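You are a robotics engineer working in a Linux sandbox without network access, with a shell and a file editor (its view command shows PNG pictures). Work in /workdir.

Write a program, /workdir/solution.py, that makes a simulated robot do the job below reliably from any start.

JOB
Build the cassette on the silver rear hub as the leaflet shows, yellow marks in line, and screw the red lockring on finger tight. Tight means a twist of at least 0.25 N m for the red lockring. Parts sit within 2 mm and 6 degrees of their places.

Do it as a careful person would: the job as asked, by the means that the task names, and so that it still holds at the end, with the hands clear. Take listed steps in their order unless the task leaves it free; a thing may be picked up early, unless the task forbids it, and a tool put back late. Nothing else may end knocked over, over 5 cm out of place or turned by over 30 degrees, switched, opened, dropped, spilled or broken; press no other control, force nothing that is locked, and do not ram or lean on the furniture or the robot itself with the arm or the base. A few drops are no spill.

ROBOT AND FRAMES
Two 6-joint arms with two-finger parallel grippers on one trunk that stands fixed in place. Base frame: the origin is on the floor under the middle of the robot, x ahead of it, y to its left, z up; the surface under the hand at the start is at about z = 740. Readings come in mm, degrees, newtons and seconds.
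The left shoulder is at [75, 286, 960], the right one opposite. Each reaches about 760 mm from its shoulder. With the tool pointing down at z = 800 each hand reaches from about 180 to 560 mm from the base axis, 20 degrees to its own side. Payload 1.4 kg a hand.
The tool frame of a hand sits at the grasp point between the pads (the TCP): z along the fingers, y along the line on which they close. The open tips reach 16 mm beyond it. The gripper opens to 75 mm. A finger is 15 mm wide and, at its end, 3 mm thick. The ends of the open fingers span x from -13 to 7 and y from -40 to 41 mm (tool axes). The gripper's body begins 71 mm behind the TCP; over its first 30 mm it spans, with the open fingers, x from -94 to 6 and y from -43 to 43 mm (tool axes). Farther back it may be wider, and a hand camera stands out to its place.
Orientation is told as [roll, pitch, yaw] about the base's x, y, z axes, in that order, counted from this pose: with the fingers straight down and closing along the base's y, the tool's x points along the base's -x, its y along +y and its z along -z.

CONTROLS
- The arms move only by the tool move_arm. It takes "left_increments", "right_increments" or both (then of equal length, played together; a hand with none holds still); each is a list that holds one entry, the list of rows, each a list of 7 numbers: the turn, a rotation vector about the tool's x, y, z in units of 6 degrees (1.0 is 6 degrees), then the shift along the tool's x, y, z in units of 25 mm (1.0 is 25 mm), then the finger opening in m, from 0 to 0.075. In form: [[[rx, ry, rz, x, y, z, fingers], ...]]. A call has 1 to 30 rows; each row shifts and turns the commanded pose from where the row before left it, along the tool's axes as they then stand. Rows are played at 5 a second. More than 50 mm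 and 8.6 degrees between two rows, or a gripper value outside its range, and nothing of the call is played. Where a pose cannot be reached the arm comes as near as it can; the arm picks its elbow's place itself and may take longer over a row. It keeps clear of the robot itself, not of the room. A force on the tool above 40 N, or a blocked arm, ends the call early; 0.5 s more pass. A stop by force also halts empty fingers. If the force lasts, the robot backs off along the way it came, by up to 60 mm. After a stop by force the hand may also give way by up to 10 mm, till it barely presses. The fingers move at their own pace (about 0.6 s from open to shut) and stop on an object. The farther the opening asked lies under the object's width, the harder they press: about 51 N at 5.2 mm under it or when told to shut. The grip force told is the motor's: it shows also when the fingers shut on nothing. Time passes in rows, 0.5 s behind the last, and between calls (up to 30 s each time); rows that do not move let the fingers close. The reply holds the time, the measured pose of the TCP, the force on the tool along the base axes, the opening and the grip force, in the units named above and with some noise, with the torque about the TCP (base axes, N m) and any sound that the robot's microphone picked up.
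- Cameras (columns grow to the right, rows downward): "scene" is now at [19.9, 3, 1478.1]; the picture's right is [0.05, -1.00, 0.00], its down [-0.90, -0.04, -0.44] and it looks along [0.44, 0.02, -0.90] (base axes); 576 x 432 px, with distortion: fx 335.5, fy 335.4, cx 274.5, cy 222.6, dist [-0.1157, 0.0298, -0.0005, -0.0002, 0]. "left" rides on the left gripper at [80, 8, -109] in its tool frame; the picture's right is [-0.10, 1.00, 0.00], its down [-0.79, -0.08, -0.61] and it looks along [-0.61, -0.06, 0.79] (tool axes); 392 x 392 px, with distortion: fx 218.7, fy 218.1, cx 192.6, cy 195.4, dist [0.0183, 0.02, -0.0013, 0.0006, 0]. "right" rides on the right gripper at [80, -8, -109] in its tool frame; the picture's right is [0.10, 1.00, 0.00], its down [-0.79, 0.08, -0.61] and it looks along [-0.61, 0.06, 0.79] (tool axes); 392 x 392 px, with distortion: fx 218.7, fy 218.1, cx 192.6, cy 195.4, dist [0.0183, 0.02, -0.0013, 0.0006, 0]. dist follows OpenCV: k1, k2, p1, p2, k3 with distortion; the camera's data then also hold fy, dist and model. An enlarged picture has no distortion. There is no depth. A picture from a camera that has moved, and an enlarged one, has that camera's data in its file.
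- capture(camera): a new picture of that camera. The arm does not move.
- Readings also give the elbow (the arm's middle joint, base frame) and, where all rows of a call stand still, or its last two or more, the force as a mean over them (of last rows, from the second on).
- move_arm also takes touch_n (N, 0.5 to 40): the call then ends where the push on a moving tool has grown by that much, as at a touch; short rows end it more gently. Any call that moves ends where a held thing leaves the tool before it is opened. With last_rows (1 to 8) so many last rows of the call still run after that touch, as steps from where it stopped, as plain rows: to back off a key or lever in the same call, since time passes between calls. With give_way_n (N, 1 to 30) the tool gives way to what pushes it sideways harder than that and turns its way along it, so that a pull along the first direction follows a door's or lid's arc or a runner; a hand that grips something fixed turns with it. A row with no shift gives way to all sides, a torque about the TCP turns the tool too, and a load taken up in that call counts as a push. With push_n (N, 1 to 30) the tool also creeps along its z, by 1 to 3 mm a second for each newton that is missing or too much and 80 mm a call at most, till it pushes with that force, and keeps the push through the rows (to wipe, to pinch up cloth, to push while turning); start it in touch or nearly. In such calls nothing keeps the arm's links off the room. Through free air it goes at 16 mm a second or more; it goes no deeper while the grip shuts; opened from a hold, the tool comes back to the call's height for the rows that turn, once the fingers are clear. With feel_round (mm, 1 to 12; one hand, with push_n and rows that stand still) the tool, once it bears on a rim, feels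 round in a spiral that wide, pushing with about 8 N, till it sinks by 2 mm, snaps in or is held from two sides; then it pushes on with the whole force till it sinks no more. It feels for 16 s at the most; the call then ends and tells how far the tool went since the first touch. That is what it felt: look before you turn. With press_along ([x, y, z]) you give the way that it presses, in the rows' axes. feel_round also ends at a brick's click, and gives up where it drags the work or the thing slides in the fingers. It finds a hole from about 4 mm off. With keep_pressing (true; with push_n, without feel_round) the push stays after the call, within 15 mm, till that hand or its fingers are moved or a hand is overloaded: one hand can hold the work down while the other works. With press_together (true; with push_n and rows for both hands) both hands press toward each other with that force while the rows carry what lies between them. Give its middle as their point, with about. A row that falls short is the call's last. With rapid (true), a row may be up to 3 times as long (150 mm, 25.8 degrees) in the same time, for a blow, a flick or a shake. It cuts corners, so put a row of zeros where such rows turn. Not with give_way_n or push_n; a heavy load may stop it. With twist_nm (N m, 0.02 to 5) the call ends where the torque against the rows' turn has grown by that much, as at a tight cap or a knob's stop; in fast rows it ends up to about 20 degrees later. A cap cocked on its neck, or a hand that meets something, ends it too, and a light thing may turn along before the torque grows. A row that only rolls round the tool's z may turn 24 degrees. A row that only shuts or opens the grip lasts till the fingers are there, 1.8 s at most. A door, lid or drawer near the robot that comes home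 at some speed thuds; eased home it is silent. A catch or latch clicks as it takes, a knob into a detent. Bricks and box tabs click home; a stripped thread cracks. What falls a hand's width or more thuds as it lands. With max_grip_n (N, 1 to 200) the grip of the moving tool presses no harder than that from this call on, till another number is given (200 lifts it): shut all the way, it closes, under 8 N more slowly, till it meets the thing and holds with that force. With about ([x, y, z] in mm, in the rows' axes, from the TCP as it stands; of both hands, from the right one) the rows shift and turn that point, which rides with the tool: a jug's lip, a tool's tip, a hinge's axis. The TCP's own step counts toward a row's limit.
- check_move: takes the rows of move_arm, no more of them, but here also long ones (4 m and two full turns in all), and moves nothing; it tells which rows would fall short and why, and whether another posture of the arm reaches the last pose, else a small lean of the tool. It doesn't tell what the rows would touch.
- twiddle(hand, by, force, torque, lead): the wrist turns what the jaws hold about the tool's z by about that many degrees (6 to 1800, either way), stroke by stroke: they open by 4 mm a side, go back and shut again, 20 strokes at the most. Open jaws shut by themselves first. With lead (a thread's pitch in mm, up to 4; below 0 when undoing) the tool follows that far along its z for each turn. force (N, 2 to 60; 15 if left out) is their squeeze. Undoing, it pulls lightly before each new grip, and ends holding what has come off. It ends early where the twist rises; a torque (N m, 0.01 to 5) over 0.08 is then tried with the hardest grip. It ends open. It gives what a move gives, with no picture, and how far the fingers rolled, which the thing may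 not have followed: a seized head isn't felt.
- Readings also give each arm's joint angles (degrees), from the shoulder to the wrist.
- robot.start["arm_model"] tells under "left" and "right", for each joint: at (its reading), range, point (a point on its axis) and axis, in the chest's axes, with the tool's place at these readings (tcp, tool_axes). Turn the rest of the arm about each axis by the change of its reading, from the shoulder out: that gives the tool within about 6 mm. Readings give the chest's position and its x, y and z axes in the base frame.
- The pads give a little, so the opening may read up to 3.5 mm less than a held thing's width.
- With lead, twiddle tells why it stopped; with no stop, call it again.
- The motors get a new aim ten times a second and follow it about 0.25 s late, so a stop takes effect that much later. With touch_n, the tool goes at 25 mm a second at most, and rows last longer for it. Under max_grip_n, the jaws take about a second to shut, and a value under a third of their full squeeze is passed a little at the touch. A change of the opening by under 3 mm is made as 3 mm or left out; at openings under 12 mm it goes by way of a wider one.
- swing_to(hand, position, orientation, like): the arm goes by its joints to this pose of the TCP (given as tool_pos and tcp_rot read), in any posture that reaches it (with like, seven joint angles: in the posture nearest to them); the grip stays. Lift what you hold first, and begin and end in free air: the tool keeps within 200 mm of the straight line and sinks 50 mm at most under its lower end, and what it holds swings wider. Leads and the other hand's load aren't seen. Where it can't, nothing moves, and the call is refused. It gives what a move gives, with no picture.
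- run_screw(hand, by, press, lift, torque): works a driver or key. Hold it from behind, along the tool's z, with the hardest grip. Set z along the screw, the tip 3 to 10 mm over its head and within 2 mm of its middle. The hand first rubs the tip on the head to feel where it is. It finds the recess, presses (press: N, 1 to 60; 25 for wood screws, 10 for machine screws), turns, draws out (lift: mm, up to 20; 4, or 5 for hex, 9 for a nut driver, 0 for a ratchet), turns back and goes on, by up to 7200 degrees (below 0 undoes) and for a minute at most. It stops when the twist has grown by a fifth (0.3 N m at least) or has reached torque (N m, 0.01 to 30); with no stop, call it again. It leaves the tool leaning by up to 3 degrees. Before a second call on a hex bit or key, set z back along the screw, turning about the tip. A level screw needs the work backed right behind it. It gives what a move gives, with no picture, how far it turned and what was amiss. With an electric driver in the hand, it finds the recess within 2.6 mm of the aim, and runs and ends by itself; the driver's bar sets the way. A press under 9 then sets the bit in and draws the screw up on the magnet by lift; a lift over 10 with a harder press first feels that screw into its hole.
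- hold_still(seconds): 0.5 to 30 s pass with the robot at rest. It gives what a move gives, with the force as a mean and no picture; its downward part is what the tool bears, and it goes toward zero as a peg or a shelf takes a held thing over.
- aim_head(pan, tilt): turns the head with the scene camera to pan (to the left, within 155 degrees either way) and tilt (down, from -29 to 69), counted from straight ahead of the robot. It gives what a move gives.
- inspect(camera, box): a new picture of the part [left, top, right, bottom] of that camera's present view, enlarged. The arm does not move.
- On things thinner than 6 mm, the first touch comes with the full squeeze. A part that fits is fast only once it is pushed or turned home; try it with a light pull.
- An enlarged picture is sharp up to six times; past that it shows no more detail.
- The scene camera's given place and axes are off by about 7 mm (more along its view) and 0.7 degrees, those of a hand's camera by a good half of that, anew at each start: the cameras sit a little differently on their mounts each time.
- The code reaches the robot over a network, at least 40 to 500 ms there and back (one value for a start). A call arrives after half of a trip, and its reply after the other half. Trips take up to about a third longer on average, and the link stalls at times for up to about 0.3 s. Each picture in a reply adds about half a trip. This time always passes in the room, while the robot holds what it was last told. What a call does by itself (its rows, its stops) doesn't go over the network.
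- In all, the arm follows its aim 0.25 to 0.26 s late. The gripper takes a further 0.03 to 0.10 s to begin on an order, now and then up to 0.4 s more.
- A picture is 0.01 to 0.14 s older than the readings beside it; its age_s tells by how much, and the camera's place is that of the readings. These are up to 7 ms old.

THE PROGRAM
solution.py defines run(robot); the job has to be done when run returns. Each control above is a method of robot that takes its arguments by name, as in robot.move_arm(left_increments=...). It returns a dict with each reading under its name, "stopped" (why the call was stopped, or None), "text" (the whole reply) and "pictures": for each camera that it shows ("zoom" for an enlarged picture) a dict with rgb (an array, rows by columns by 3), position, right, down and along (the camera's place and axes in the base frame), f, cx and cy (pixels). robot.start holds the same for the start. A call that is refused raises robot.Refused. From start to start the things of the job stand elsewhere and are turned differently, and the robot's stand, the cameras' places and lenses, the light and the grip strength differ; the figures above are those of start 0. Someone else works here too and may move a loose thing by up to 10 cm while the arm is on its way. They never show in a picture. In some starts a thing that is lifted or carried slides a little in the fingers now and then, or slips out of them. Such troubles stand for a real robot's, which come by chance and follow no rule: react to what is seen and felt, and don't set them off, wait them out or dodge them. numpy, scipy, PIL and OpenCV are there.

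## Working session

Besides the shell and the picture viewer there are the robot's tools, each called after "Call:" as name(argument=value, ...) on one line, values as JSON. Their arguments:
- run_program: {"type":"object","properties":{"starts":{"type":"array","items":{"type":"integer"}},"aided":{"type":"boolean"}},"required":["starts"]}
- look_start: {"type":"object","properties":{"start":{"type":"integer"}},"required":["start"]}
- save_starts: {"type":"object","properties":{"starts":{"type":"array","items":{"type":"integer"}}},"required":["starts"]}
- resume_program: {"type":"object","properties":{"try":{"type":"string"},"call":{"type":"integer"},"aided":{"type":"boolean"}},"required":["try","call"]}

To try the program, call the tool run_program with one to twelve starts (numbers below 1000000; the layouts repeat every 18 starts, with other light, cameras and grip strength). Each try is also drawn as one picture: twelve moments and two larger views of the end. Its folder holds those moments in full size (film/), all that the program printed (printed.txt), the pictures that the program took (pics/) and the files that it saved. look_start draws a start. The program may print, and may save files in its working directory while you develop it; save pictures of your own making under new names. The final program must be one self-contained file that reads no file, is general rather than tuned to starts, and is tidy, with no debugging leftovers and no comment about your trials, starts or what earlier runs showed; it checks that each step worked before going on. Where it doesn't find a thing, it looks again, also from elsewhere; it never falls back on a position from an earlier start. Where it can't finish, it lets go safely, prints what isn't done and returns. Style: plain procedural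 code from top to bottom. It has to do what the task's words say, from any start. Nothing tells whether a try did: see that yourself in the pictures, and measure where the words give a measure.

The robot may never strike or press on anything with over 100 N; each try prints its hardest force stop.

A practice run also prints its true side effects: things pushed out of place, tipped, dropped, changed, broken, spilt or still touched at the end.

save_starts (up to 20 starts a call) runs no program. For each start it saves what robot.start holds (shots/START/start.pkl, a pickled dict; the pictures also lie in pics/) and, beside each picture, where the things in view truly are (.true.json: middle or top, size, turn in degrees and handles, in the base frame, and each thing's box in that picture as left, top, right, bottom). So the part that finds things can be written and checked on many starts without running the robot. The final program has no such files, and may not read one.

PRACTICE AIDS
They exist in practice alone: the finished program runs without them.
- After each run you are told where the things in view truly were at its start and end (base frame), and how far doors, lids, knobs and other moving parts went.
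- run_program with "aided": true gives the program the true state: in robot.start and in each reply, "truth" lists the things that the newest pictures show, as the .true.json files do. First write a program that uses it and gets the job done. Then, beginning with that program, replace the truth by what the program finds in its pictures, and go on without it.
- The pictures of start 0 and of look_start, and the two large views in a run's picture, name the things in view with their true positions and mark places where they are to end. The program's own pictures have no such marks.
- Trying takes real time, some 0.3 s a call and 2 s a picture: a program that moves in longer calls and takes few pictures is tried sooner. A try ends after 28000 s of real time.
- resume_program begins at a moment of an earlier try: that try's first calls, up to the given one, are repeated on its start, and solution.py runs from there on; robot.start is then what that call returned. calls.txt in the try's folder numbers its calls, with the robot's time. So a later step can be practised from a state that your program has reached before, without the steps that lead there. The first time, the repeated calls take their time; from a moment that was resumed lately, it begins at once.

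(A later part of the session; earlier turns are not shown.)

Call:
run_program(starts=[90,91,92,93,94,96,97,98,99,102,103,106], aided=true)

```text
start 90: the program ran to its end; ended at 1703 s after 950 calls; force stops 0; side effects: none; picture: runs/051_start90/film.png
truly, at the start (base frame, mm): twenty-eight-tooth sprocket middle [450.0, 320.0, 770.0], turned -78.0 degrees; black spacer ring middle [275.0, -130.0, 772.0], turned -90.0 degrees; twenty-four-tooth sprocket middle [455.0, 165.0, 770.0], turned -105.0 degrees; black spacer ring middle [275.0, -205.0, 772.0], turned -90.0 degrees; twenty-one-tooth sprocket middle [290.0, 330.0, 770.0], turned -70.0 degrees; black spacer ring middle [275.0, -280.0, 772.0], turned -90.0 degrees; nineteen-tooth sprocket middle [305.0, 205.0, 770.0], turned -98.0 degrees; black spacer ring middle [360.0, -130.0, 772.0], turned -90.0 degrees; seventeen-tooth sprocket middle [465.0, -145.0, 770.0], turned -76.0 degrees; black spacer ring middle [360.0, -205.0, 772.0], turned -90.0 degrees; fifteen-tooth sprocket middle [290.0, 95.0, 770.0], turned -108.0 degrees; black spacer ring middle [360.0, -280.0, 772.0], turned -90.0 degrees; thirteen-tooth sprocket middle [470.0, -340.0, 770.0], turned -81.0 degrees; eleven-tooth sprocket middle [470.0, -248.0, 771.0], turned -102.0 degrees; red lockring middle [325.0, -355.0, 766.0], turned -90.0 degrees; cassette job board middle [375.0, -5.0, 756.0], turned -90.0 degrees
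truly, at the end (base frame, mm): twenty-eight-tooth sprocket middle [435.0, -5.0, 848.0], turned -90.0 degrees; black spacer ring middle [435.0, -5.0, 855.0], turned -90.0 degrees; twenty-four-tooth sprocket middle [435.0, -5.0, 853.0], turned -90.0 degrees; black spacer ring middle [435.0, -5.0, 864.0], turned -94.0 degrees; twenty-one-tooth sprocket middle [435.0, -5.0, 857.0], turned -90.0 degrees; black spacer ring middle [435.0, -5.0, 874.0], turned -91.0 degrees; nineteen-tooth sprocket middle [435.0, -5.0, 862.0], turned -90.0 degrees; black spacer ring middle [435.0, -5.0, 850.0], turned -90.0 degrees; seventeen-tooth sprocket middle [435.0, -5.0, 867.0], turned -90.0 degrees; black spacer ring middle [435.0, -5.0, 860.0], turned -91.0 degrees; fifteen-tooth sprocket middle [435.0, -5.0, 871.0], turned -90.0 degrees; black spacer ring middle [435.0, -5.0, 869.0], turned -90.0 degrees; thirteen-tooth sprocket middle [461.0, -340.0, 769.0], turned -78.0 degrees; eleven-tooth sprocket middle [470.0, -248.0, 771.0], turned -102.0 degrees; red lockring middle [325.0, -355.0, 766.0], turned -90.0 degrees
Looking again, because forced drop.
Looking again, because forced drop.
Looking again, because the fallen 21-tooth sprocket can't be made out.
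Looking again, because forced drop.
Looking again, because forced drop.
Looking again, because neither hand can get at the fallen 13-tooth sprocket.
Looking again, because neither hand can get at the fallen 13-tooth sprocket.
Looking again, because neither hand can get at the fallen 13-tooth sprocket.
Stopped, because neither hand can get at the fallen 13-tooth sprocket. Not done: putting on the 13-tooth sprocket, putting on the 11-tooth sprocket, putting on the lockring, tightening the lockring.

start 91: the program ran to its end; ended at 353 s after 273 calls; force stops 0; side effects: none; picture: runs/051_start91/film.png
truly, at the start (base frame, mm): twenty-eight-tooth sprocket middle [500.0, 320.0, 770.0], turned -78.0 degrees; black spacer ring middle [325.0, -130.0, 772.0], turned -90.0 degrees; twenty-four-tooth sprocket middle [505.0, 165.0, 770.0], turned -105.0 degrees; black spacer ring middle [325.0, -205.0, 772.0], turned -90.0 degrees; twenty-one-tooth sprocket middle [340.0, 330.0, 770.0], turned -70.0 degrees; black spacer ring middle [325.0, -280.0, 772.0], turned -90.0 degrees; nineteen-tooth sprocket middle [355.0, 205.0, 770.0], turned -98.0 degrees; black spacer ring middle [410.0, -130.0, 772.0], turned -90.0 degrees; seventeen-tooth sprocket middle [515.0, -145.0, 770.0], turned -76.0 degrees; black spacer ring middle [410.0, -205.0, 772.0], turned -90.0 degrees; fifteen-tooth sprocket middle [340.0, 95.0, 770.0], turned -108.0 degrees; black spacer ring middle [410.0, -280.0, 772.0], turned -90.0 degrees; thirteen-tooth sprocket middle [520.0, -340.0, 770.0], turned -81.0 degrees; eleven-tooth sprocket middle [520.0, -248.0, 771.0], turned -102.0 degrees; red lockring middle [375.0, -355.0, 766.0], turned -90.0 degrees; cassette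 job board middle [425.0, -5.0, 756.0], turned -90.0 degrees
truly, at the end (base frame, mm): twenty-eight-tooth sprocket middle [485.0, -5.0, 851.0], turned -90.0 degrees; black spacer ring middle [325.0, -130.0, 772.0], turned -90.0 degrees; twenty-four-tooth sprocket middle [505.0, 165.0, 770.0], turned -105.0 degrees; black spacer ring middle [325.0, -205.0, 772.0], turned -90.0 degrees; twenty-one-tooth sprocket middle [340.0, 330.0, 770.0], turned -70.0 degrees; black spacer ring middle [325.0, -280.0, 772.0], turned -90.0 degrees; nineteen-tooth sprocket middle [355.0, 205.0, 770.0], turned -98.0 degrees; black spacer ring middle [365.0, -143.0, 750.0], turned -59.0 degrees; seventeen-tooth sprocket middle [515.0, -145.0, 770.0], turned -76.0 degrees; black spacer ring middle [410.0, -205.0, 772.0], turned -90.0 degrees; fifteen-tooth sprocket middle [340.0, 95.0, 770.0], turned -108.0 degrees; black spacer ring middle [410.0, -280.0, 772.0], turned -90.0 degrees; thirteen-tooth sprocket middle [520.0, -340.0, 770.0], turned -81.0 degrees; eleven-tooth sprocket middle [520.0, -248.0, 771.0], turned -102.0 degrees; red lockring middle [375.0, -355.0, 766.0], turned -90.0 degrees
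Looking again, because forced drop.
Looking again, because neither hand can get at the fallen spacer.
Looking again, because neither hand can get at the fallen spacer.
Looking again, because the spacer is not where it was.
Stopped, because the hub can't be found. Not done: putting on the spacer, putting on the 24-tooth sprocket, putting on the spacer, putting on the 21-tooth sprocket, putting on the spacer, putting on the 19-tooth sprocket, putting on the spacer, putting on the 17-tooth sprocket, putting on the spacer, putting on the 15-tooth sprocket, putting on the spacer, putting on the 13-tooth sprocket, putting on the 11-tooth sprocket, putting on the lockring, tightening the lockring.

start 92: the program ran to its end; ended at 1071 s after 696 calls; force stops 0; side effects: none; picture: runs/051_start92/film.png
truly, at the start (base frame, mm): twenty-eight-tooth sprocket middle [450.0, 270.0, 770.0], turned -78.0 degrees; black spacer ring middle [275.0, -180.0, 772.0], turned -90.0 degrees; twenty-four-tooth sprocket middle [455.0, 115.0, 770.0], turned -105.0 degrees; black spacer ring middle [275.0, -255.0, 772.0], turned -90.0 degrees; twenty-one-tooth sprocket middle [290.0, 280.0, 770.0], turned -70.0 degrees; black spacer ring middle [275.0, -330.0, 772.0], turned -90.0 degrees; nineteen-tooth sprocket middle [305.0, 155.0, 770.0], turned -98.0 degrees; black spacer ring middle [360.0, -180.0, 772.0], turned -90.0 degrees; seventeen-tooth sprocket middle [465.0, -195.0, 770.0], turned -76.0 degrees; black spacer ring middle [360.0, -255.0, 772.0], turned -90.0 degrees; fifteen-tooth sprocket middle [290.0, 45.0, 770.0], turned -108.0 degrees; black spacer ring middle [360.0, -330.0, 772.0], turned -90.0 degrees; thirteen-tooth sprocket middle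 [470.0, -390.0, 770.0], turned -81.0 degrees; eleven-tooth sprocket middle [470.0, -298.0, 771.0], turned -102.0 degrees; red lockring middle [325.0, -405.0, 766.0], turned -90.0 degrees; cassette job board middle [375.0, -55.0, 756.0], turned -90.0 degrees
truly, at the end (base frame, mm): twenty-eight-tooth sprocket middle [435.0, -55.0, 848.0], turned -91.0 degrees; black spacer ring middle [435.0, -55.0, 855.0], turned -88.0 degrees; twenty-four-tooth sprocket middle [435.0, -55.0, 853.0], turned -90.0 degrees; black spacer ring middle [436.0, -55.0, 864.0], turned -85.0 degrees; twenty-one-tooth sprocket middle [435.0, -55.0, 857.0], turned -90.0 degrees; black spacer ring middle [275.0, -330.0, 772.0], turned -90.0 degrees; nineteen-tooth sprocket middle [435.0, -55.0, 862.0], turned -90.0 degrees; black spacer ring middle [435.0, -55.0, 850.0], turned -88.0 degrees; seventeen-tooth sprocket middle [435.0, -55.0, 867.0], turned -90.0 degrees; black spacer ring middle [436.0, -55.0, 860.0], turned -88.0 degrees; fifteen-tooth sprocket middle [290.0, 45.0, 770.0], turned -108.0 degrees; black spacer ring middle [315.0, -343.0, 750.0], turned -65.0 degrees; thirteen-tooth sprocket middle [470.0, -390.0, 770.0], turned -81.0 degrees; eleven-tooth sprocket middle [470.0, -298.0, 771.0], turned -102.0 degrees; red lockring middle [325.0, -405.0, 766.0], turned -90.0 degrees
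Looking again, because forced drop.
Looking again, because forced drop.
Looking again, because the spacer can't be made out on the hub.
Looking again, because the spacer can't be made out on the hub.
Looking again, because the spacer is not where it was.
Stopped, because the fallen spacer can't be made out. Not done: putting on the spacer, putting on the 15-tooth sprocket, putting on the spacer, putting on the 13-tooth sprocket, putting on the 11-tooth sprocket, putting on the lockring, tightening the lockring.

start 93: the program ran to its end; ended at 1654 s after 1001 calls; force stops 0; side effects: none; picture: runs/051_start93/film.png
truly, at the start (base frame, mm): twenty-eight-tooth sprocket middle [500.0, 420.0, 770.0], turned -78.0 degrees; black spacer ring middle [325.0, -30.0, 772.0], turned -90.0 degrees; twenty-four-tooth sprocket middle [505.0, 265.0, 770.0], turned -105.0 degrees; black spacer ring middle [325.0, -105.0, 772.0], turned -90.0 degrees; twenty-one-tooth sprocket middle [340.0, 430.0, 770.0], turned -70.0 degrees; black spacer ring middle [325.0, -180.0, 772.0], turned -90.0 degrees; nineteen-tooth sprocket middle [355.0, 305.0, 770.0], turned -98.0 degrees; black spacer ring middle [410.0, -30.0, 772.0], turned -90.0 degrees; seventeen-tooth sprocket middle [515.0, -45.0, 770.0], turned -76.0 degrees; black spacer ring middle [410.0, -105.0, 772.0], turned -90.0 degrees; fifteen-tooth sprocket middle [340.0, 195.0, 770.0], turned -108.0 degrees; black spacer ring middle [410.0, -180.0, 772.0], turned -90.0 degrees; thirteen-tooth sprocket middle [520.0, -240.0, 770.0], turned -81.0 degrees; eleven-tooth sprocket middle [520.0, -148.0, 771.0], turned -102.0 degrees; red lockring middle [375.0, -255.0, 766.0], turned -90.0 degrees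; cassette job board middle [425.0, 95.0, 756.0], turned -90.0 degrees
truly, at the end (base frame, mm): twenty-eight-tooth sprocket middle [485.0, 96.0, 848.0], turned -90.0 degrees; black spacer ring middle [485.0, 96.0, 855.0], turned -91.0 degrees; twenty-four-tooth sprocket middle [485.0, 96.0, 853.0], turned -90.0 degrees; black spacer ring middle [340.0, -76.0, 763.0], turned 50.0 degrees; twenty-one-tooth sprocket middle [485.0, 96.0, 857.0], turned -90.0 degrees; black spacer ring middle [326.0, -180.0, 772.0], turned -90.0 degrees; nineteen-tooth sprocket middle [485.0, 96.0, 862.0], turned -90.0 degrees; black spacer ring middle [485.0, 95.0, 850.0], turned -92.0 degrees; seventeen-tooth sprocket middle [515.0, -44.0, 770.0], turned -76.0 degrees; black spacer ring middle [485.0, 95.0, 860.0], turned -91.0 degrees; fifteen-tooth sprocket middle [340.0, 195.0, 770.0], turned -108.0 degrees; black spacer ring middle [411.0, -180.0, 772.0], turned -90.0 degrees; thirteen-tooth sprocket middle [521.0, -239.0, 770.0], turned -81.0 degrees; eleven-tooth sprocket middle [521.0, -147.0, 771.0], turned -102.0 degrees; red lockring middle [376.0, -255.0, 766.0], turned -90.0 degrees
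Looking again, because forced drop.
Looking again, because the fingers missed the fallen 28-tooth sprocket.
Looking again, because forced drop.
Looking again, because forced drop.
Looking again, because the right hand doesn't come to rest at the spacer.
Looking again, because the fingers missed the fallen spacer.
Looking again, because the spacer doesn't stay on its pedestal.
Stopped, because the fingers missed the fallen spacer. Not done: putting on the spacer, putting on the 17-tooth sprocket, putting on the spacer, putting on the 15-tooth sprocket, putting on the spacer, putting on the 13-tooth sprocket, putting on the 11-tooth sprocket, putting on the lockring, tightening the lockring.

start 94: the program ran to its end; ended at 461 s after 259 calls; force stops 0; side effects: none; picture: runs/051_start94/film.png
truly, at the start (base frame, mm): twenty-eight-tooth sprocket middle [450.0, 370.0, 770.0], turned -78.0 degrees; black spacer ring middle [275.0, -80.0, 772.0], turned -90.0 degrees; twenty-four-tooth sprocket middle [455.0, 215.0, 770.0], turned -105.0 degrees; black spacer ring middle [275.0, -155.0, 772.0], turned -90.0 degrees; twenty-one-tooth sprocket middle [290.0, 380.0, 770.0], turned -70.0 degrees; black spacer ring middle [275.0, -230.0, 772.0], turned -90.0 degrees; nineteen-tooth sprocket middle [305.0, 255.0, 770.0], turned -98.0 degrees; black spacer ring middle [360.0, -80.0, 772.0], turned -90.0 degrees; seventeen-tooth sprocket middle [465.0, -95.0, 770.0], turned -76.0 degrees; black spacer ring middle [360.0, -155.0, 772.0], turned -90.0 degrees; fifteen-tooth sprocket middle [290.0, 145.0, 770.0], turned -108.0 degrees; black spacer ring middle [360.0, -230.0, 772.0], turned -90.0 degrees; thirteen-tooth sprocket middle [470.0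, -290.0, 770.0], turned -81.0 degrees; eleven-tooth sprocket middle [470.0, -198.0, 771.0], turned -102.0 degrees; red lockring middle [325.0, -305.0, 766.0], turned -90.0 degrees; silver rear hub middle [435.0, 45.0, 819.0], turned -90.0 degrees
truly, at the end (base frame, mm): twenty-eight-tooth sprocket middle [435.0, 45.0, 848.0], turned -90.0 degrees; black spacer ring middle [275.0, -80.0, 772.0], turned -90.0 degrees; twenty-four-tooth sprocket middle [455.0, 215.0, 770.0], turned -105.0 degrees; black spacer ring middle [275.0, -155.0, 772.0], turned -90.0 degrees; twenty-one-tooth sprocket middle [290.0, 380.0, 770.0], turned -70.0 degrees; black spacer ring middle [275.0, -230.0, 772.0], turned -90.0 degrees; nineteen-tooth sprocket middle [305.0, 255.0, 770.0], turned -98.0 degrees; black spacer ring middle [365.0, -71.0, 767.0], turned -64.0 degrees; seventeen-tooth sprocket middle [465.0, -95.0, 770.0], turned -76.0 degrees; black spacer ring middle [360.0, -155.0, 772.0], turned -90.0 degrees; fifteen-tooth sprocket middle [290.0, 145.0, 770.0], turned -108.0 degrees; black spacer ring middle [360.0, -230.0, 772.0], turned -90.0 degrees; thirteen-tooth sprocket middle [470.0, -290.0, 770.0], turned -81.0 degrees; eleven-tooth sprocket middle [470.0, -198.0, 771.0], turned -102.0 degrees; red lockring middle [325.0, -305.0, 766.0], turned -90.0 degrees
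Looking again, because forced drop.
Looking again, because the fallen spacer can't be made out.
Looking again, because the fallen spacer can't be made out.
Looking again, because the fallen spacer can't be made out.
Stopped, because the fallen spacer can't be made out. Not done: putting on the spacer, putting on the 24-tooth sprocket, putting on the spacer, putting on the 21-tooth sprocket, putting on the spacer, putting on the 19-tooth sprocket, putting on the spacer, putting on the 17-tooth sprocket, putting on the spacer, putting on the 15-tooth sprocket, putting on the spacer, putting on the 13-tooth sprocket, putting on the 11-tooth sprocket, putting on the lockring, tightening the lockring.

start 96: the program ran to its end; ended at 1236 s after 763 calls; force stops 0; side effects: none; picture: runs/051_start96/film.png
truly, at the start (base frame, mm): twenty-eight-tooth sprocket middle [550.0, 270.0, 770.0], turned -78.0 degrees; black spacer ring middle [375.0, -180.0, 772.0], turned -90.0 degrees; twenty-four-tooth sprocket middle [555.0, 115.0, 770.0], turned -105.0 degrees; black spacer ring middle [375.0, -255.0, 772.0], turned -90.0 degrees; twenty-one-tooth sprocket middle [390.0, 280.0, 770.0], turned -70.0 degrees; black spacer ring middle [375.0, -330.0, 772.0], turned -90.0 degrees; nineteen-tooth sprocket middle [405.0, 155.0, 770.0], turned -98.0 degrees; black spacer ring middle [460.0, -180.0, 772.0], turned -90.0 degrees; seventeen-tooth sprocket middle [565.0, -195.0, 770.0], turned -76.0 degrees; black spacer ring middle [460.0, -255.0, 772.0], turned -90.0 degrees; fifteen-tooth sprocket middle [390.0, 45.0, 770.0], turned -108.0 degrees; black spacer ring middle [460.0, -330.0, 772.0], turned -90.0 degrees; thirteen-tooth sprocket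 middle [570.0, -390.0, 770.0], turned -81.0 degrees; eleven-tooth sprocket middle [570.0, -298.0, 771.0], turned -102.0 degrees; red lockring middle [425.0, -405.0, 766.0], turned -90.0 degrees; cassette job board middle [475.0, -55.0, 756.0], turned -90.0 degrees
truly, at the end (base frame, mm): twenty-eight-tooth sprocket middle [535.0, -55.0, 848.0], turned -90.0 degrees; black spacer ring middle [535.0, -54.0, 855.0], turned -88.0 degrees; twenty-four-tooth sprocket middle [535.0, -55.0, 853.0], turned -89.0 degrees; black spacer ring middle [535.0, -55.0, 865.0], turned -87.0 degrees; twenty-one-tooth sprocket middle [535.0, -55.0, 857.0], turned -90.0 degrees; black spacer ring middle [375.0, -330.0, 772.0], turned -90.0 degrees; nineteen-tooth sprocket middle [535.0, -55.0, 862.0], turned -90.0 degrees; black spacer ring middle [535.0, -55.0, 850.0], turned -89.0 degrees; seventeen-tooth sprocket middle [572.0, -199.0, 770.0], turned -89.0 degrees; black spacer ring middle [535.0, -55.0, 860.0], turned -88.0 degrees; fifteen-tooth sprocket middle [390.0, 45.0, 770.0], turned -108.0 degrees; black spacer ring middle [460.0, -330.0, 772.0], turned -90.0 degrees; thirteen-tooth sprocket middle [570.0, -390.0, 770.0], turned -81.0 degrees; eleven-tooth sprocket middle [570.0, -298.0, 771.0], turned -102.0 degrees; red lockring middle [425.0, -405.0, 766.0], turned -90.0 degrees
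Looking again, because forced drop.
Looking again, because forced drop.
Looking again, because the right arm was stopped in row 7 (right hand): the held thing left the tool; the commanded pose is now the measured one.
Looking again, because the fingers missed the fallen 17-tooth sprocket.
Looking again, because neither hand can get at the fallen 17-tooth sprocket.
Looking again, because neither hand can get at the fallen 17-tooth sprocket.
Stopped, because neither hand can get at the fallen 17-tooth sprocket. Not done: putting on the 17-tooth sprocket, putting on the spacer, putting on the 15-tooth sprocket, putting on the spacer, putting on the 13-tooth sprocket, putting on the 11-tooth sprocket, putting on the lockring, tightening the lockring.

start 97: the program ran to its end; ended at 218 s after 218 calls; force stops 0; side effects: none; picture: runs/051_start97/film.png
truly, at the start (base frame, mm): twenty-eight-tooth sprocket middle [500.0, 270.0, 770.0], turned -78.0 degrees; black spacer ring middle [325.0, -180.0, 772.0], turned -90.0 degrees; twenty-four-tooth sprocket middle [505.0, 115.0, 770.0], turned -105.0 degrees; black spacer ring middle [325.0, -255.0, 772.0], turned -90.0 degrees; twenty-one-tooth sprocket middle [340.0, 280.0, 770.0], turned -70.0 degrees; black spacer ring middle [325.0, -330.0, 772.0], turned -90.0 degrees; nineteen-tooth sprocket middle [355.0, 155.0, 770.0], turned -98.0 degrees; black spacer ring middle [410.0, -180.0, 772.0], turned -90.0 degrees; seventeen-tooth sprocket middle [515.0, -195.0, 770.0], turned -76.0 degrees; black spacer ring middle [410.0, -255.0, 772.0], turned -90.0 degrees; fifteen-tooth sprocket middle [340.0, 45.0, 770.0], turned -108.0 degrees; black spacer ring middle [410.0, -330.0, 772.0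], turned -90.0 degrees; thirteen-tooth sprocket middle [520.0, -390.0, 770.0], turned -81.0 degrees; eleven-tooth sprocket middle [520.0, -298.0, 771.0], turned -102.0 degrees; red lockring middle [375.0, -405.0, 766.0], turned -90.0 degrees; cassette job board middle [425.0, -55.0, 756.0], turned -90.0 degrees
truly, at the end (base frame, mm): twenty-eight-tooth sprocket middle [501.0, 272.0, 771.0], turned -74.0 degrees; black spacer ring middle [325.0, -180.0, 772.0], turned -90.0 degrees; twenty-four-tooth sprocket middle [505.0, 115.0, 770.0], turned -105.0 degrees; black spacer ring middle [325.0, -255.0, 772.0], turned -90.0 degrees; twenty-one-tooth sprocket middle [340.0, 280.0, 770.0], turned -70.0 degrees; black spacer ring middle [325.0, -330.0, 772.0], turned -90.0 degrees; nineteen-tooth sprocket middle [355.0, 155.0, 770.0], turned -98.0 degrees; black spacer ring middle [410.0, -180.0, 772.0], turned -90.0 degrees; seventeen-tooth sprocket middle [515.0, -195.0, 770.0], turned -76.0 degrees; black spacer ring middle [410.0, -255.0, 772.0], turned -90.0 degrees; fifteen-tooth sprocket middle [340.0, 45.0, 770.0], turned -108.0 degrees; black spacer ring middle [410.0, -330.0, 772.0], turned -90.0 degrees; thirteen-tooth sprocket middle [520.0, -390.0, 770.0], turned -81.0 degrees; eleven-tooth sprocket middle [520.0, -298.0, 771.0], turned -102.0 degrees; red lockring middle [375.0, -405.0, 766.0], turned -90.0 degrees
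Looking again, because forced drop.
Looking again, because neither hand can get at the fallen 28-tooth sprocket.
Looking again, because neither hand can get at the fallen 28-tooth sprocket.
Looking again, because neither hand can get at the fallen 28-tooth sprocket.
Stopped, because neither hand can get at the fallen 28-tooth sprocket. Not done: putting on the 28-tooth sprocket, putting on the spacer, putting on the 24-tooth sprocket, putting on the spacer, putting on the 21-tooth sprocket, putting on the spacer, putting on the 19-tooth sprocket, putting on the spacer, putting on the 17-tooth sprocket, putting on the spacer, putting on the 15-tooth sprocket, putting on the spacer, putting on the 13-tooth sprocket, putting on the 11-tooth sprocket, putting on the lockring, tightening the lockring.

start 98: the program ran to its end; ended at 364 s after 299 calls; force stops 0; side effects: none; picture: runs/051_start98/film.png
truly, at the start (base frame, mm): twenty-eight-tooth sprocket middle [550.0, 370.0, 770.0], turned -78.0 degrees; black spacer ring middle [375.0, -80.0, 772.0], turned -90.0 degrees; twenty-four-tooth sprocket middle [555.0, 215.0, 770.0], turned -105.0 degrees; black spacer ring middle [375.0, -155.0, 772.0], turned -90.0 degrees; twenty-one-tooth sprocket middle [390.0, 380.0, 770.0], turned -70.0 degrees; black spacer ring middle [375.0, -230.0, 772.0], turned -90.0 degrees; nineteen-tooth sprocket middle [405.0, 255.0, 770.0], turned -98.0 degrees; black spacer ring middle [460.0, -80.0, 772.0], turned -90.0 degrees; seventeen-tooth sprocket middle [565.0, -95.0, 770.0], turned -76.0 degrees; black spacer ring middle [460.0, -155.0, 772.0], turned -90.0 degrees; fifteen-tooth sprocket middle [390.0, 145.0, 770.0], turned -108.0 degrees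; black spacer ring middle [460.0, -230.0, 772.0], turned -90.0 degrees; thirteen-tooth sprocket middle [570.0, -290.0, 770.0], turned -81.0 degrees; eleven-tooth sprocket middle [570.0, -198.0, 771.0], turned -102.0 degrees; red lockring middle [425.0, -305.0, 766.0], turned -90.0 degrees; cassette job board middle [475.0, 45.0, 756.0], turned -90.0 degrees
truly, at the end (base frame, mm): twenty-eight-tooth sprocket middle [535.0, 45.0, 848.0], turned -90.0 degrees; black spacer ring middle [375.0, -80.0, 772.0], turned -90.0 degrees; twenty-four-tooth sprocket middle [561.0, 215.0, 771.0], turned -102.0 degrees; black spacer ring middle [375.0, -155.0, 772.0], turned -90.0 degrees; twenty-one-tooth sprocket middle [390.0, 380.0, 770.0], turned -70.0 degrees; black spacer ring middle [375.0, -230.0, 772.0], turned -90.0 degrees; nineteen-tooth sprocket middle [405.0, 255.0, 770.0], turned -98.0 degrees; black spacer ring middle [535.0, 45.0, 850.0], turned -90.0 degrees; seventeen-tooth sprocket middle [565.0, -95.0, 770.0], turned -76.0 degrees; black spacer ring middle [460.0, -155.0, 772.0], turned -90.0 degrees; fifteen-tooth sprocket middle [390.0, 145.0, 770.0], turned -108.0 degrees; black spacer ring middle [460.0, -230.0, 772.0], turned -90.0 degrees; thirteen-tooth sprocket middle [570.0, -290.0, 770.0], turned -81.0 degrees; eleven-tooth sprocket middle [570.0, -198.0, 771.0], turned -102.0 degrees; red lockring middle [425.0, -305.0, 766.0], turned -90.0 degrees
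Looking again, because forced drop.
Looking again, because neither hand can get at the fallen 24-tooth sprocket.
Looking again, because neither hand can get at the fallen 24-tooth sprocket.
Looking again, because neither hand can get at the fallen 24-tooth sprocket.
Stopped, because neither hand can get at the fallen 24-tooth sprocket. Not done: putting on the 24-tooth sprocket, putting on the spacer, putting on the 21-tooth sprocket, putting on the spacer, putting on the 19-tooth sprocket, putting on the spacer, putting on the 17-tooth sprocket, putting on the spacer, putting on the 15-tooth sprocket, putting on the spacer, putting on the 13-tooth sprocket, putting on the 11-tooth sprocket, putting on the lockring, tightening the lockring.

start 99: the program ran to its end; ended at 1255 s after 820 calls; force stops 0; side effects: none; picture: runs/051_start99/film.png
truly, at the start (base frame, mm): twenty-eight-tooth sprocket middle [550.0, 320.0, 770.0], turned -78.0 degrees; black spacer ring middle [375.0, -130.0, 772.0], turned -90.0 degrees; twenty-four-tooth sprocket middle [555.0, 165.0, 770.0], turned -105.0 degrees; black spacer ring middle [375.0, -205.0, 772.0], turned -90.0 degrees; twenty-one-tooth sprocket middle [390.0, 330.0, 770.0], turned -70.0 degrees; black spacer ring middle [375.0, -280.0, 772.0], turned -90.0 degrees; nineteen-tooth sprocket middle [405.0, 205.0, 770.0], turned -98.0 degrees; black spacer ring middle [460.0, -130.0, 772.0], turned -90.0 degrees; seventeen-tooth sprocket middle [565.0, -145.0, 770.0], turned -76.0 degrees; black spacer ring middle [460.0, -205.0, 772.0], turned -90.0 degrees; fifteen-tooth sprocket middle [390.0, 95.0, 770.0], turned -108.0 degrees; black spacer ring middle [460.0, -280.0, 772.0],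 turned -90.0 degrees; eleven-tooth sprocket middle [570.0, -248.0, 771.0], turned -102.0 degrees; red lockring middle [425.0, -355.0, 766.0], turned -90.0 degrees; cassette job board middle [475.0, -5.0, 756.0], turned -90.0 degrees; silver rear hub middle [535.0, -5.0, 819.0], turned -90.0 degrees
truly, at the end (base frame, mm): twenty-eight-tooth sprocket middle [535.0, -5.0, 848.0], turned -90.0 degrees; twenty-four-tooth sprocket middle [535.0, -5.0, 853.0], turned -90.0 degrees; black spacer ring middle [535.0, -5.0, 865.0], turned -99.0 degrees; twenty-one-tooth sprocket middle [535.0, -5.0, 857.0], turned -90.0 degrees; black spacer ring middle [375.0, -280.0, 772.0], turned -90.0 degrees; nineteen-tooth sprocket middle [535.0, -5.0, 862.0], turned -90.0 degrees; seventeen-tooth sprocket middle [568.0, -135.0, 769.0], turned -79.0 degrees; fifteen-tooth sprocket middle [390.0, 95.0, 770.0], turned -108.0 degrees; black spacer ring middle [460.0, -280.0, 772.0], turned -90.0 degrees; thirteen-tooth sprocket middle [570.0, -340.0, 770.0], turned -81.0 degrees; eleven-tooth sprocket middle [570.0, -248.0, 771.0], turned -102.0 degrees; red lockring middle [425.0, -355.0, 766.0], turned -90.0 degrees
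Looking again, because forced drop.
Looking again, because forced drop.
Looking again, because forced drop.
Looking again, because forced drop.
Looking again, because neither hand can get at the fallen 17-tooth sprocket.
Looking again, because neither hand can get at the fallen 17-tooth sprocket.
Looking again, because neither hand can get at the fallen 17-tooth sprocket.
Stopped, because neither hand can get at the fallen 17-tooth sprocket. Not done: putting on the 17-tooth sprocket, putting on the spacer, putting on the 15-tooth sprocket, putting on the spacer, putting on the 13-tooth sprocket, putting on the 11-tooth sprocket, putting on the lockring, tightening the lockring.

start 102: the program ran to its end; ended at 1558 s after 886 calls; force stops 0; side effects: none; picture: runs/051_start102/film.png
truly, at the start (base frame, mm): twenty-eight-tooth sprocket middle [500.0, 220.0, 770.0], turned -78.0 degrees; black spacer ring middle [325.0, -230.0, 772.0], turned -90.0 degrees; twenty-four-tooth sprocket middle [505.0, 65.0, 770.0], turned -105.0 degrees; black spacer ring middle [325.0, -305.0, 772.0], turned -90.0 degrees; twenty-one-tooth sprocket middle [340.0, 230.0, 770.0], turned -70.0 degrees; black spacer ring middle [325.0, -380.0, 772.0], turned -90.0 degrees; nineteen-tooth sprocket middle [355.0, 105.0, 770.0], turned -98.0 degrees; black spacer ring middle [410.0, -230.0, 772.0], turned -90.0 degrees; seventeen-tooth sprocket middle [515.0, -245.0, 770.0], turned -76.0 degrees; black spacer ring middle [410.0, -305.0, 772.0], turned -90.0 degrees; fifteen-tooth sprocket middle [340.0, -5.0, 770.0], turned -108.0 degrees; black spacer ring middle [410.0, -380.0, 772.0], turned -90.0 degrees; thirteen-tooth sprocket middle [520.0,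 -440.0, 770.0], turned -81.0 degrees; eleven-tooth sprocket middle [520.0, -348.0, 771.0], turned -102.0 degrees; red lockring middle [375.0, -455.0, 766.0], turned -90.0 degrees; cassette job board middle [425.0, -105.0, 756.0], turned -90.0 degrees
truly, at the end (base frame, mm): twenty-eight-tooth sprocket middle [485.0, -105.0, 848.0], turned -90.0 degrees; black spacer ring middle [485.0, -105.0, 855.0], turned -91.0 degrees; twenty-four-tooth sprocket middle [485.0, -105.0, 853.0], turned -90.0 degrees; black spacer ring middle [485.0, -105.0, 865.0], turned 37.0 degrees; twenty-one-tooth sprocket middle [485.0, -105.0, 857.0], turned -90.0 degrees; black spacer ring middle [325.0, -380.0, 772.0], turned -90.0 degrees; nineteen-tooth sprocket middle [485.0, -105.0, 862.0], turned -90.0 degrees; black spacer ring middle [485.0, -105.0, 850.0], turned -91.0 degrees; seventeen-tooth sprocket middle [528.0, -201.0, 762.0], turned -61.0 degrees; black spacer ring middle [485.0, -105.0, 860.0], turned -90.0 degrees; fifteen-tooth sprocket middle [340.0, -5.0, 770.0], turned -108.0 degrees; black spacer ring middle [410.0, -380.0, 772.0], turned -90.0 degrees; thirteen-tooth sprocket middle [520.0, -440.0, 770.0], turned -81.0 degrees; eleven-tooth sprocket middle [520.0, -348.0, 771.0], turned -102.0 degrees; red lockring middle [375.0, -455.0, 766.0], turned -90.0 degrees
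Looking again, because the 24-tooth sprocket can't be made out in the hand.
Looking again, because forced drop.
Looking again, because the left arm was stopped in row 6 (left hand): the held thing left the tool; the commanded pose is now the measured one.
Looking again, because forced drop.
Looking again, because forced drop.
Looking again, because the right arm was stopped in row 4 (right hand): the held thing left the tool; the commanded pose is now the measured one.
Looking again, because neither hand can get at the fallen 17-tooth sprocket.
Looking again, because neither hand can get at the fallen 17-tooth sprocket.
Stopped, because neither hand can get at the fallen 17-tooth sprocket. Not done: putting on the 17-tooth sprocket, putting on the spacer, putting on the 15-tooth sprocket, putting on the spacer, putting on the 13-tooth sprocket, putting on the 11-tooth sprocket, putting on the lockring, tightening the lockring.

start 103: the program ran to its end; ended at 1621 s after 858 calls; force stops 0; side effects: none; picture: runs/051_start103/film.png
truly, at the start (base frame, mm): twenty-eight-tooth sprocket middle [450.0, 420.0, 770.0], turned -78.0 degrees; black spacer ring middle [275.0, -30.0, 772.0], turned -90.0 degrees; twenty-four-tooth sprocket middle [455.0, 265.0, 770.0], turned -105.0 degrees; black spacer ring middle [275.0, -105.0, 772.0], turned -90.0 degrees; twenty-one-tooth sprocket middle [290.0, 430.0, 770.0], turned -70.0 degrees; black spacer ring middle [275.0, -180.0, 772.0], turned -90.0 degrees; nineteen-tooth sprocket middle [305.0, 305.0, 770.0], turned -98.0 degrees; black spacer ring middle [360.0, -30.0, 772.0], turned -90.0 degrees; seventeen-tooth sprocket middle [465.0, -45.0, 770.0], turned -76.0 degrees; black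 spacer ring middle [360.0, -105.0, 772.0], turned -90.0 degrees; fifteen-tooth sprocket middle [290.0, 195.0, 770.0], turned -108.0 degrees; black spacer ring middle [360.0, -180.0, 772.0], turned -90.0 degrees; thirteen-tooth sprocket middle [470.0, -240.0, 770.0], turned -81.0 degrees; eleven-tooth sprocket middle [470.0, -148.0, 771.0], turned -102.0 degrees; red lockring middle [325.0, -255.0, 766.0], turned -90.0 degrees; silver rear hub middle [435.0, 95.0, 819.0], turned -90.0 degrees
truly, at the end (base frame, mm): twenty-eight-tooth sprocket middle [435.0, 95.0, 848.0], turned -90.0 degrees; black spacer ring middle [435.0, 95.0, 855.0], turned -69.0 degrees; twenty-four-tooth sprocket middle [435.0, 95.0, 853.0], turned -90.0 degrees; twenty-one-tooth sprocket middle [435.0, 95.0, 857.0], turned -90.0 degrees; black spacer ring middle [435.0, 95.0, 874.0], turned -90.0 degrees; nineteen-tooth sprocket middle [435.0, 95.0, 862.0], turned -90.0 degrees; black spacer ring middle [435.0, 95.0, 850.0], turned -91.0 degrees; seventeen-tooth sprocket middle [435.0, 95.0, 867.0], turned -90.0 degrees; black spacer ring middle [435.0, 95.0, 860.0], turned -92.0 degrees; fifteen-tooth sprocket middle [435.0, 95.0, 871.0], turned -90.0 degrees; thirteen-tooth sprocket middle [464.0, -244.0, 769.0], turned -74.0 degrees; eleven-tooth sprocket middle [470.0, -148.0, 771.0], turned -102.0 degrees; red lockring middle [325.0, -255.0, 766.0], turned -90.0 degrees
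Looking again, because forced drop.
Looking again, because forced drop.
Looking again, because the fallen 17-tooth sprocket can't be made out.
Looking again, because forced drop.
Looking again, because neither hand can get at the fallen 13-tooth sprocket.
Looking again, because neither hand can get at the fallen 13-tooth sprocket.
Looking again, because neither hand can get at the fallen 13-tooth sprocket.
Stopped, because neither hand can get at the fallen 13-tooth sprocket. Not done: putting on the 13-tooth sprocket, putting on the 11-tooth sprocket, putting on the lockring, tightening the lockring.

start 106: the program ran to its end; ended at 2324 s after 1397 calls; force stops 0; side effects: none; picture: runs/051_start106/film.png
truly, at the start (base frame, mm): twenty-eight-tooth sprocket middle [500.0, 220.0, 770.0], turned -78.0 degrees; black spacer ring middle [325.0, -230.0, 772.0], turned -90.0 degrees; twenty-four-tooth sprocket middle [505.0, 65.0, 770.0], turned -105.0 degrees; black spacer ring middle [325.0, -305.0, 772.0], turned -90.0 degrees; twenty-one-tooth sprocket middle [340.0, 230.0, 770.0], turned -70.0 degrees; black spacer ring middle [325.0, -380.0, 772.0], turned -90.0 degrees; nineteen-tooth sprocket middle [355.0, 105.0, 770.0], turned -98.0 degrees; black spacer ring middle [410.0, -230.0, 772.0], turned -90.0 degrees; seventeen-tooth sprocket middle [515.0, -245.0, 770.0], turned -76.0 degrees; black spacer ring middle [410.0, -305.0, 772.0], turned -90.0 degrees; fifteen-tooth sprocket middle [340.0, -5.0, 770.0], turned -108.0 degrees; black spacer ring middle [410.0, -380.0, 772.0], turned -90.0 degrees; thirteen-tooth sprocket middle [520.0, -440.0, 770.0], turned -81.0 degrees; eleven-tooth sprocket middle [520.0, -348.0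, 771.0], turned -102.0 degrees; red lockring middle [375.0, -455.0, 766.0], turned -90.0 degrees; cassette job board middle [425.0, -105.0, 756.0], turned -90.0 degrees
truly, at the end (base frame, mm): twenty-eight-tooth sprocket middle [485.0, -105.0, 848.0], turned -90.0 degrees; black spacer ring middle [485.0, -105.0, 855.0], turned -160.0 degrees; twenty-four-tooth sprocket middle [485.0, -104.0, 853.0], turned -91.0 degrees; black spacer ring middle [485.0, -105.0, 864.0], turned -89.0 degrees; twenty-one-tooth sprocket middle [485.0, -104.0, 857.0], turned -91.0 degrees; nineteen-tooth sprocket middle [485.0, -104.0, 862.0], turned -91.0 degrees; black spacer ring middle [485.0, -104.0, 850.0], turned -92.0 degrees; seventeen-tooth sprocket middle [485.0, -105.0, 867.0], turned -91.0 degrees; black spacer ring middle [485.0, -104.0, 860.0], turned -121.0 degrees; fifteen-tooth sprocket middle [485.0, -104.0, 871.0], turned -91.0 degrees; thirteen-tooth sprocket middle [485.0, -104.0, 876.0], turned -91.0 degrees; eleven-tooth sprocket middle [485.0, -104.0, 879.0], turned -91.0 degrees; red lockring middle [485.0, -104.0, 881.0], turned -156.0 degrees
Looking again, because forced drop.
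Looking again, because the fingers missed the fallen spacer.
Looking again, because the fingers missed the fallen spacer.
Looking again, because the spacer is not where it was.
Looking again, because forced drop.
Looking again, because forced drop.
Looking again, because forced drop.
The cassette is built and the lockring is tight.
```

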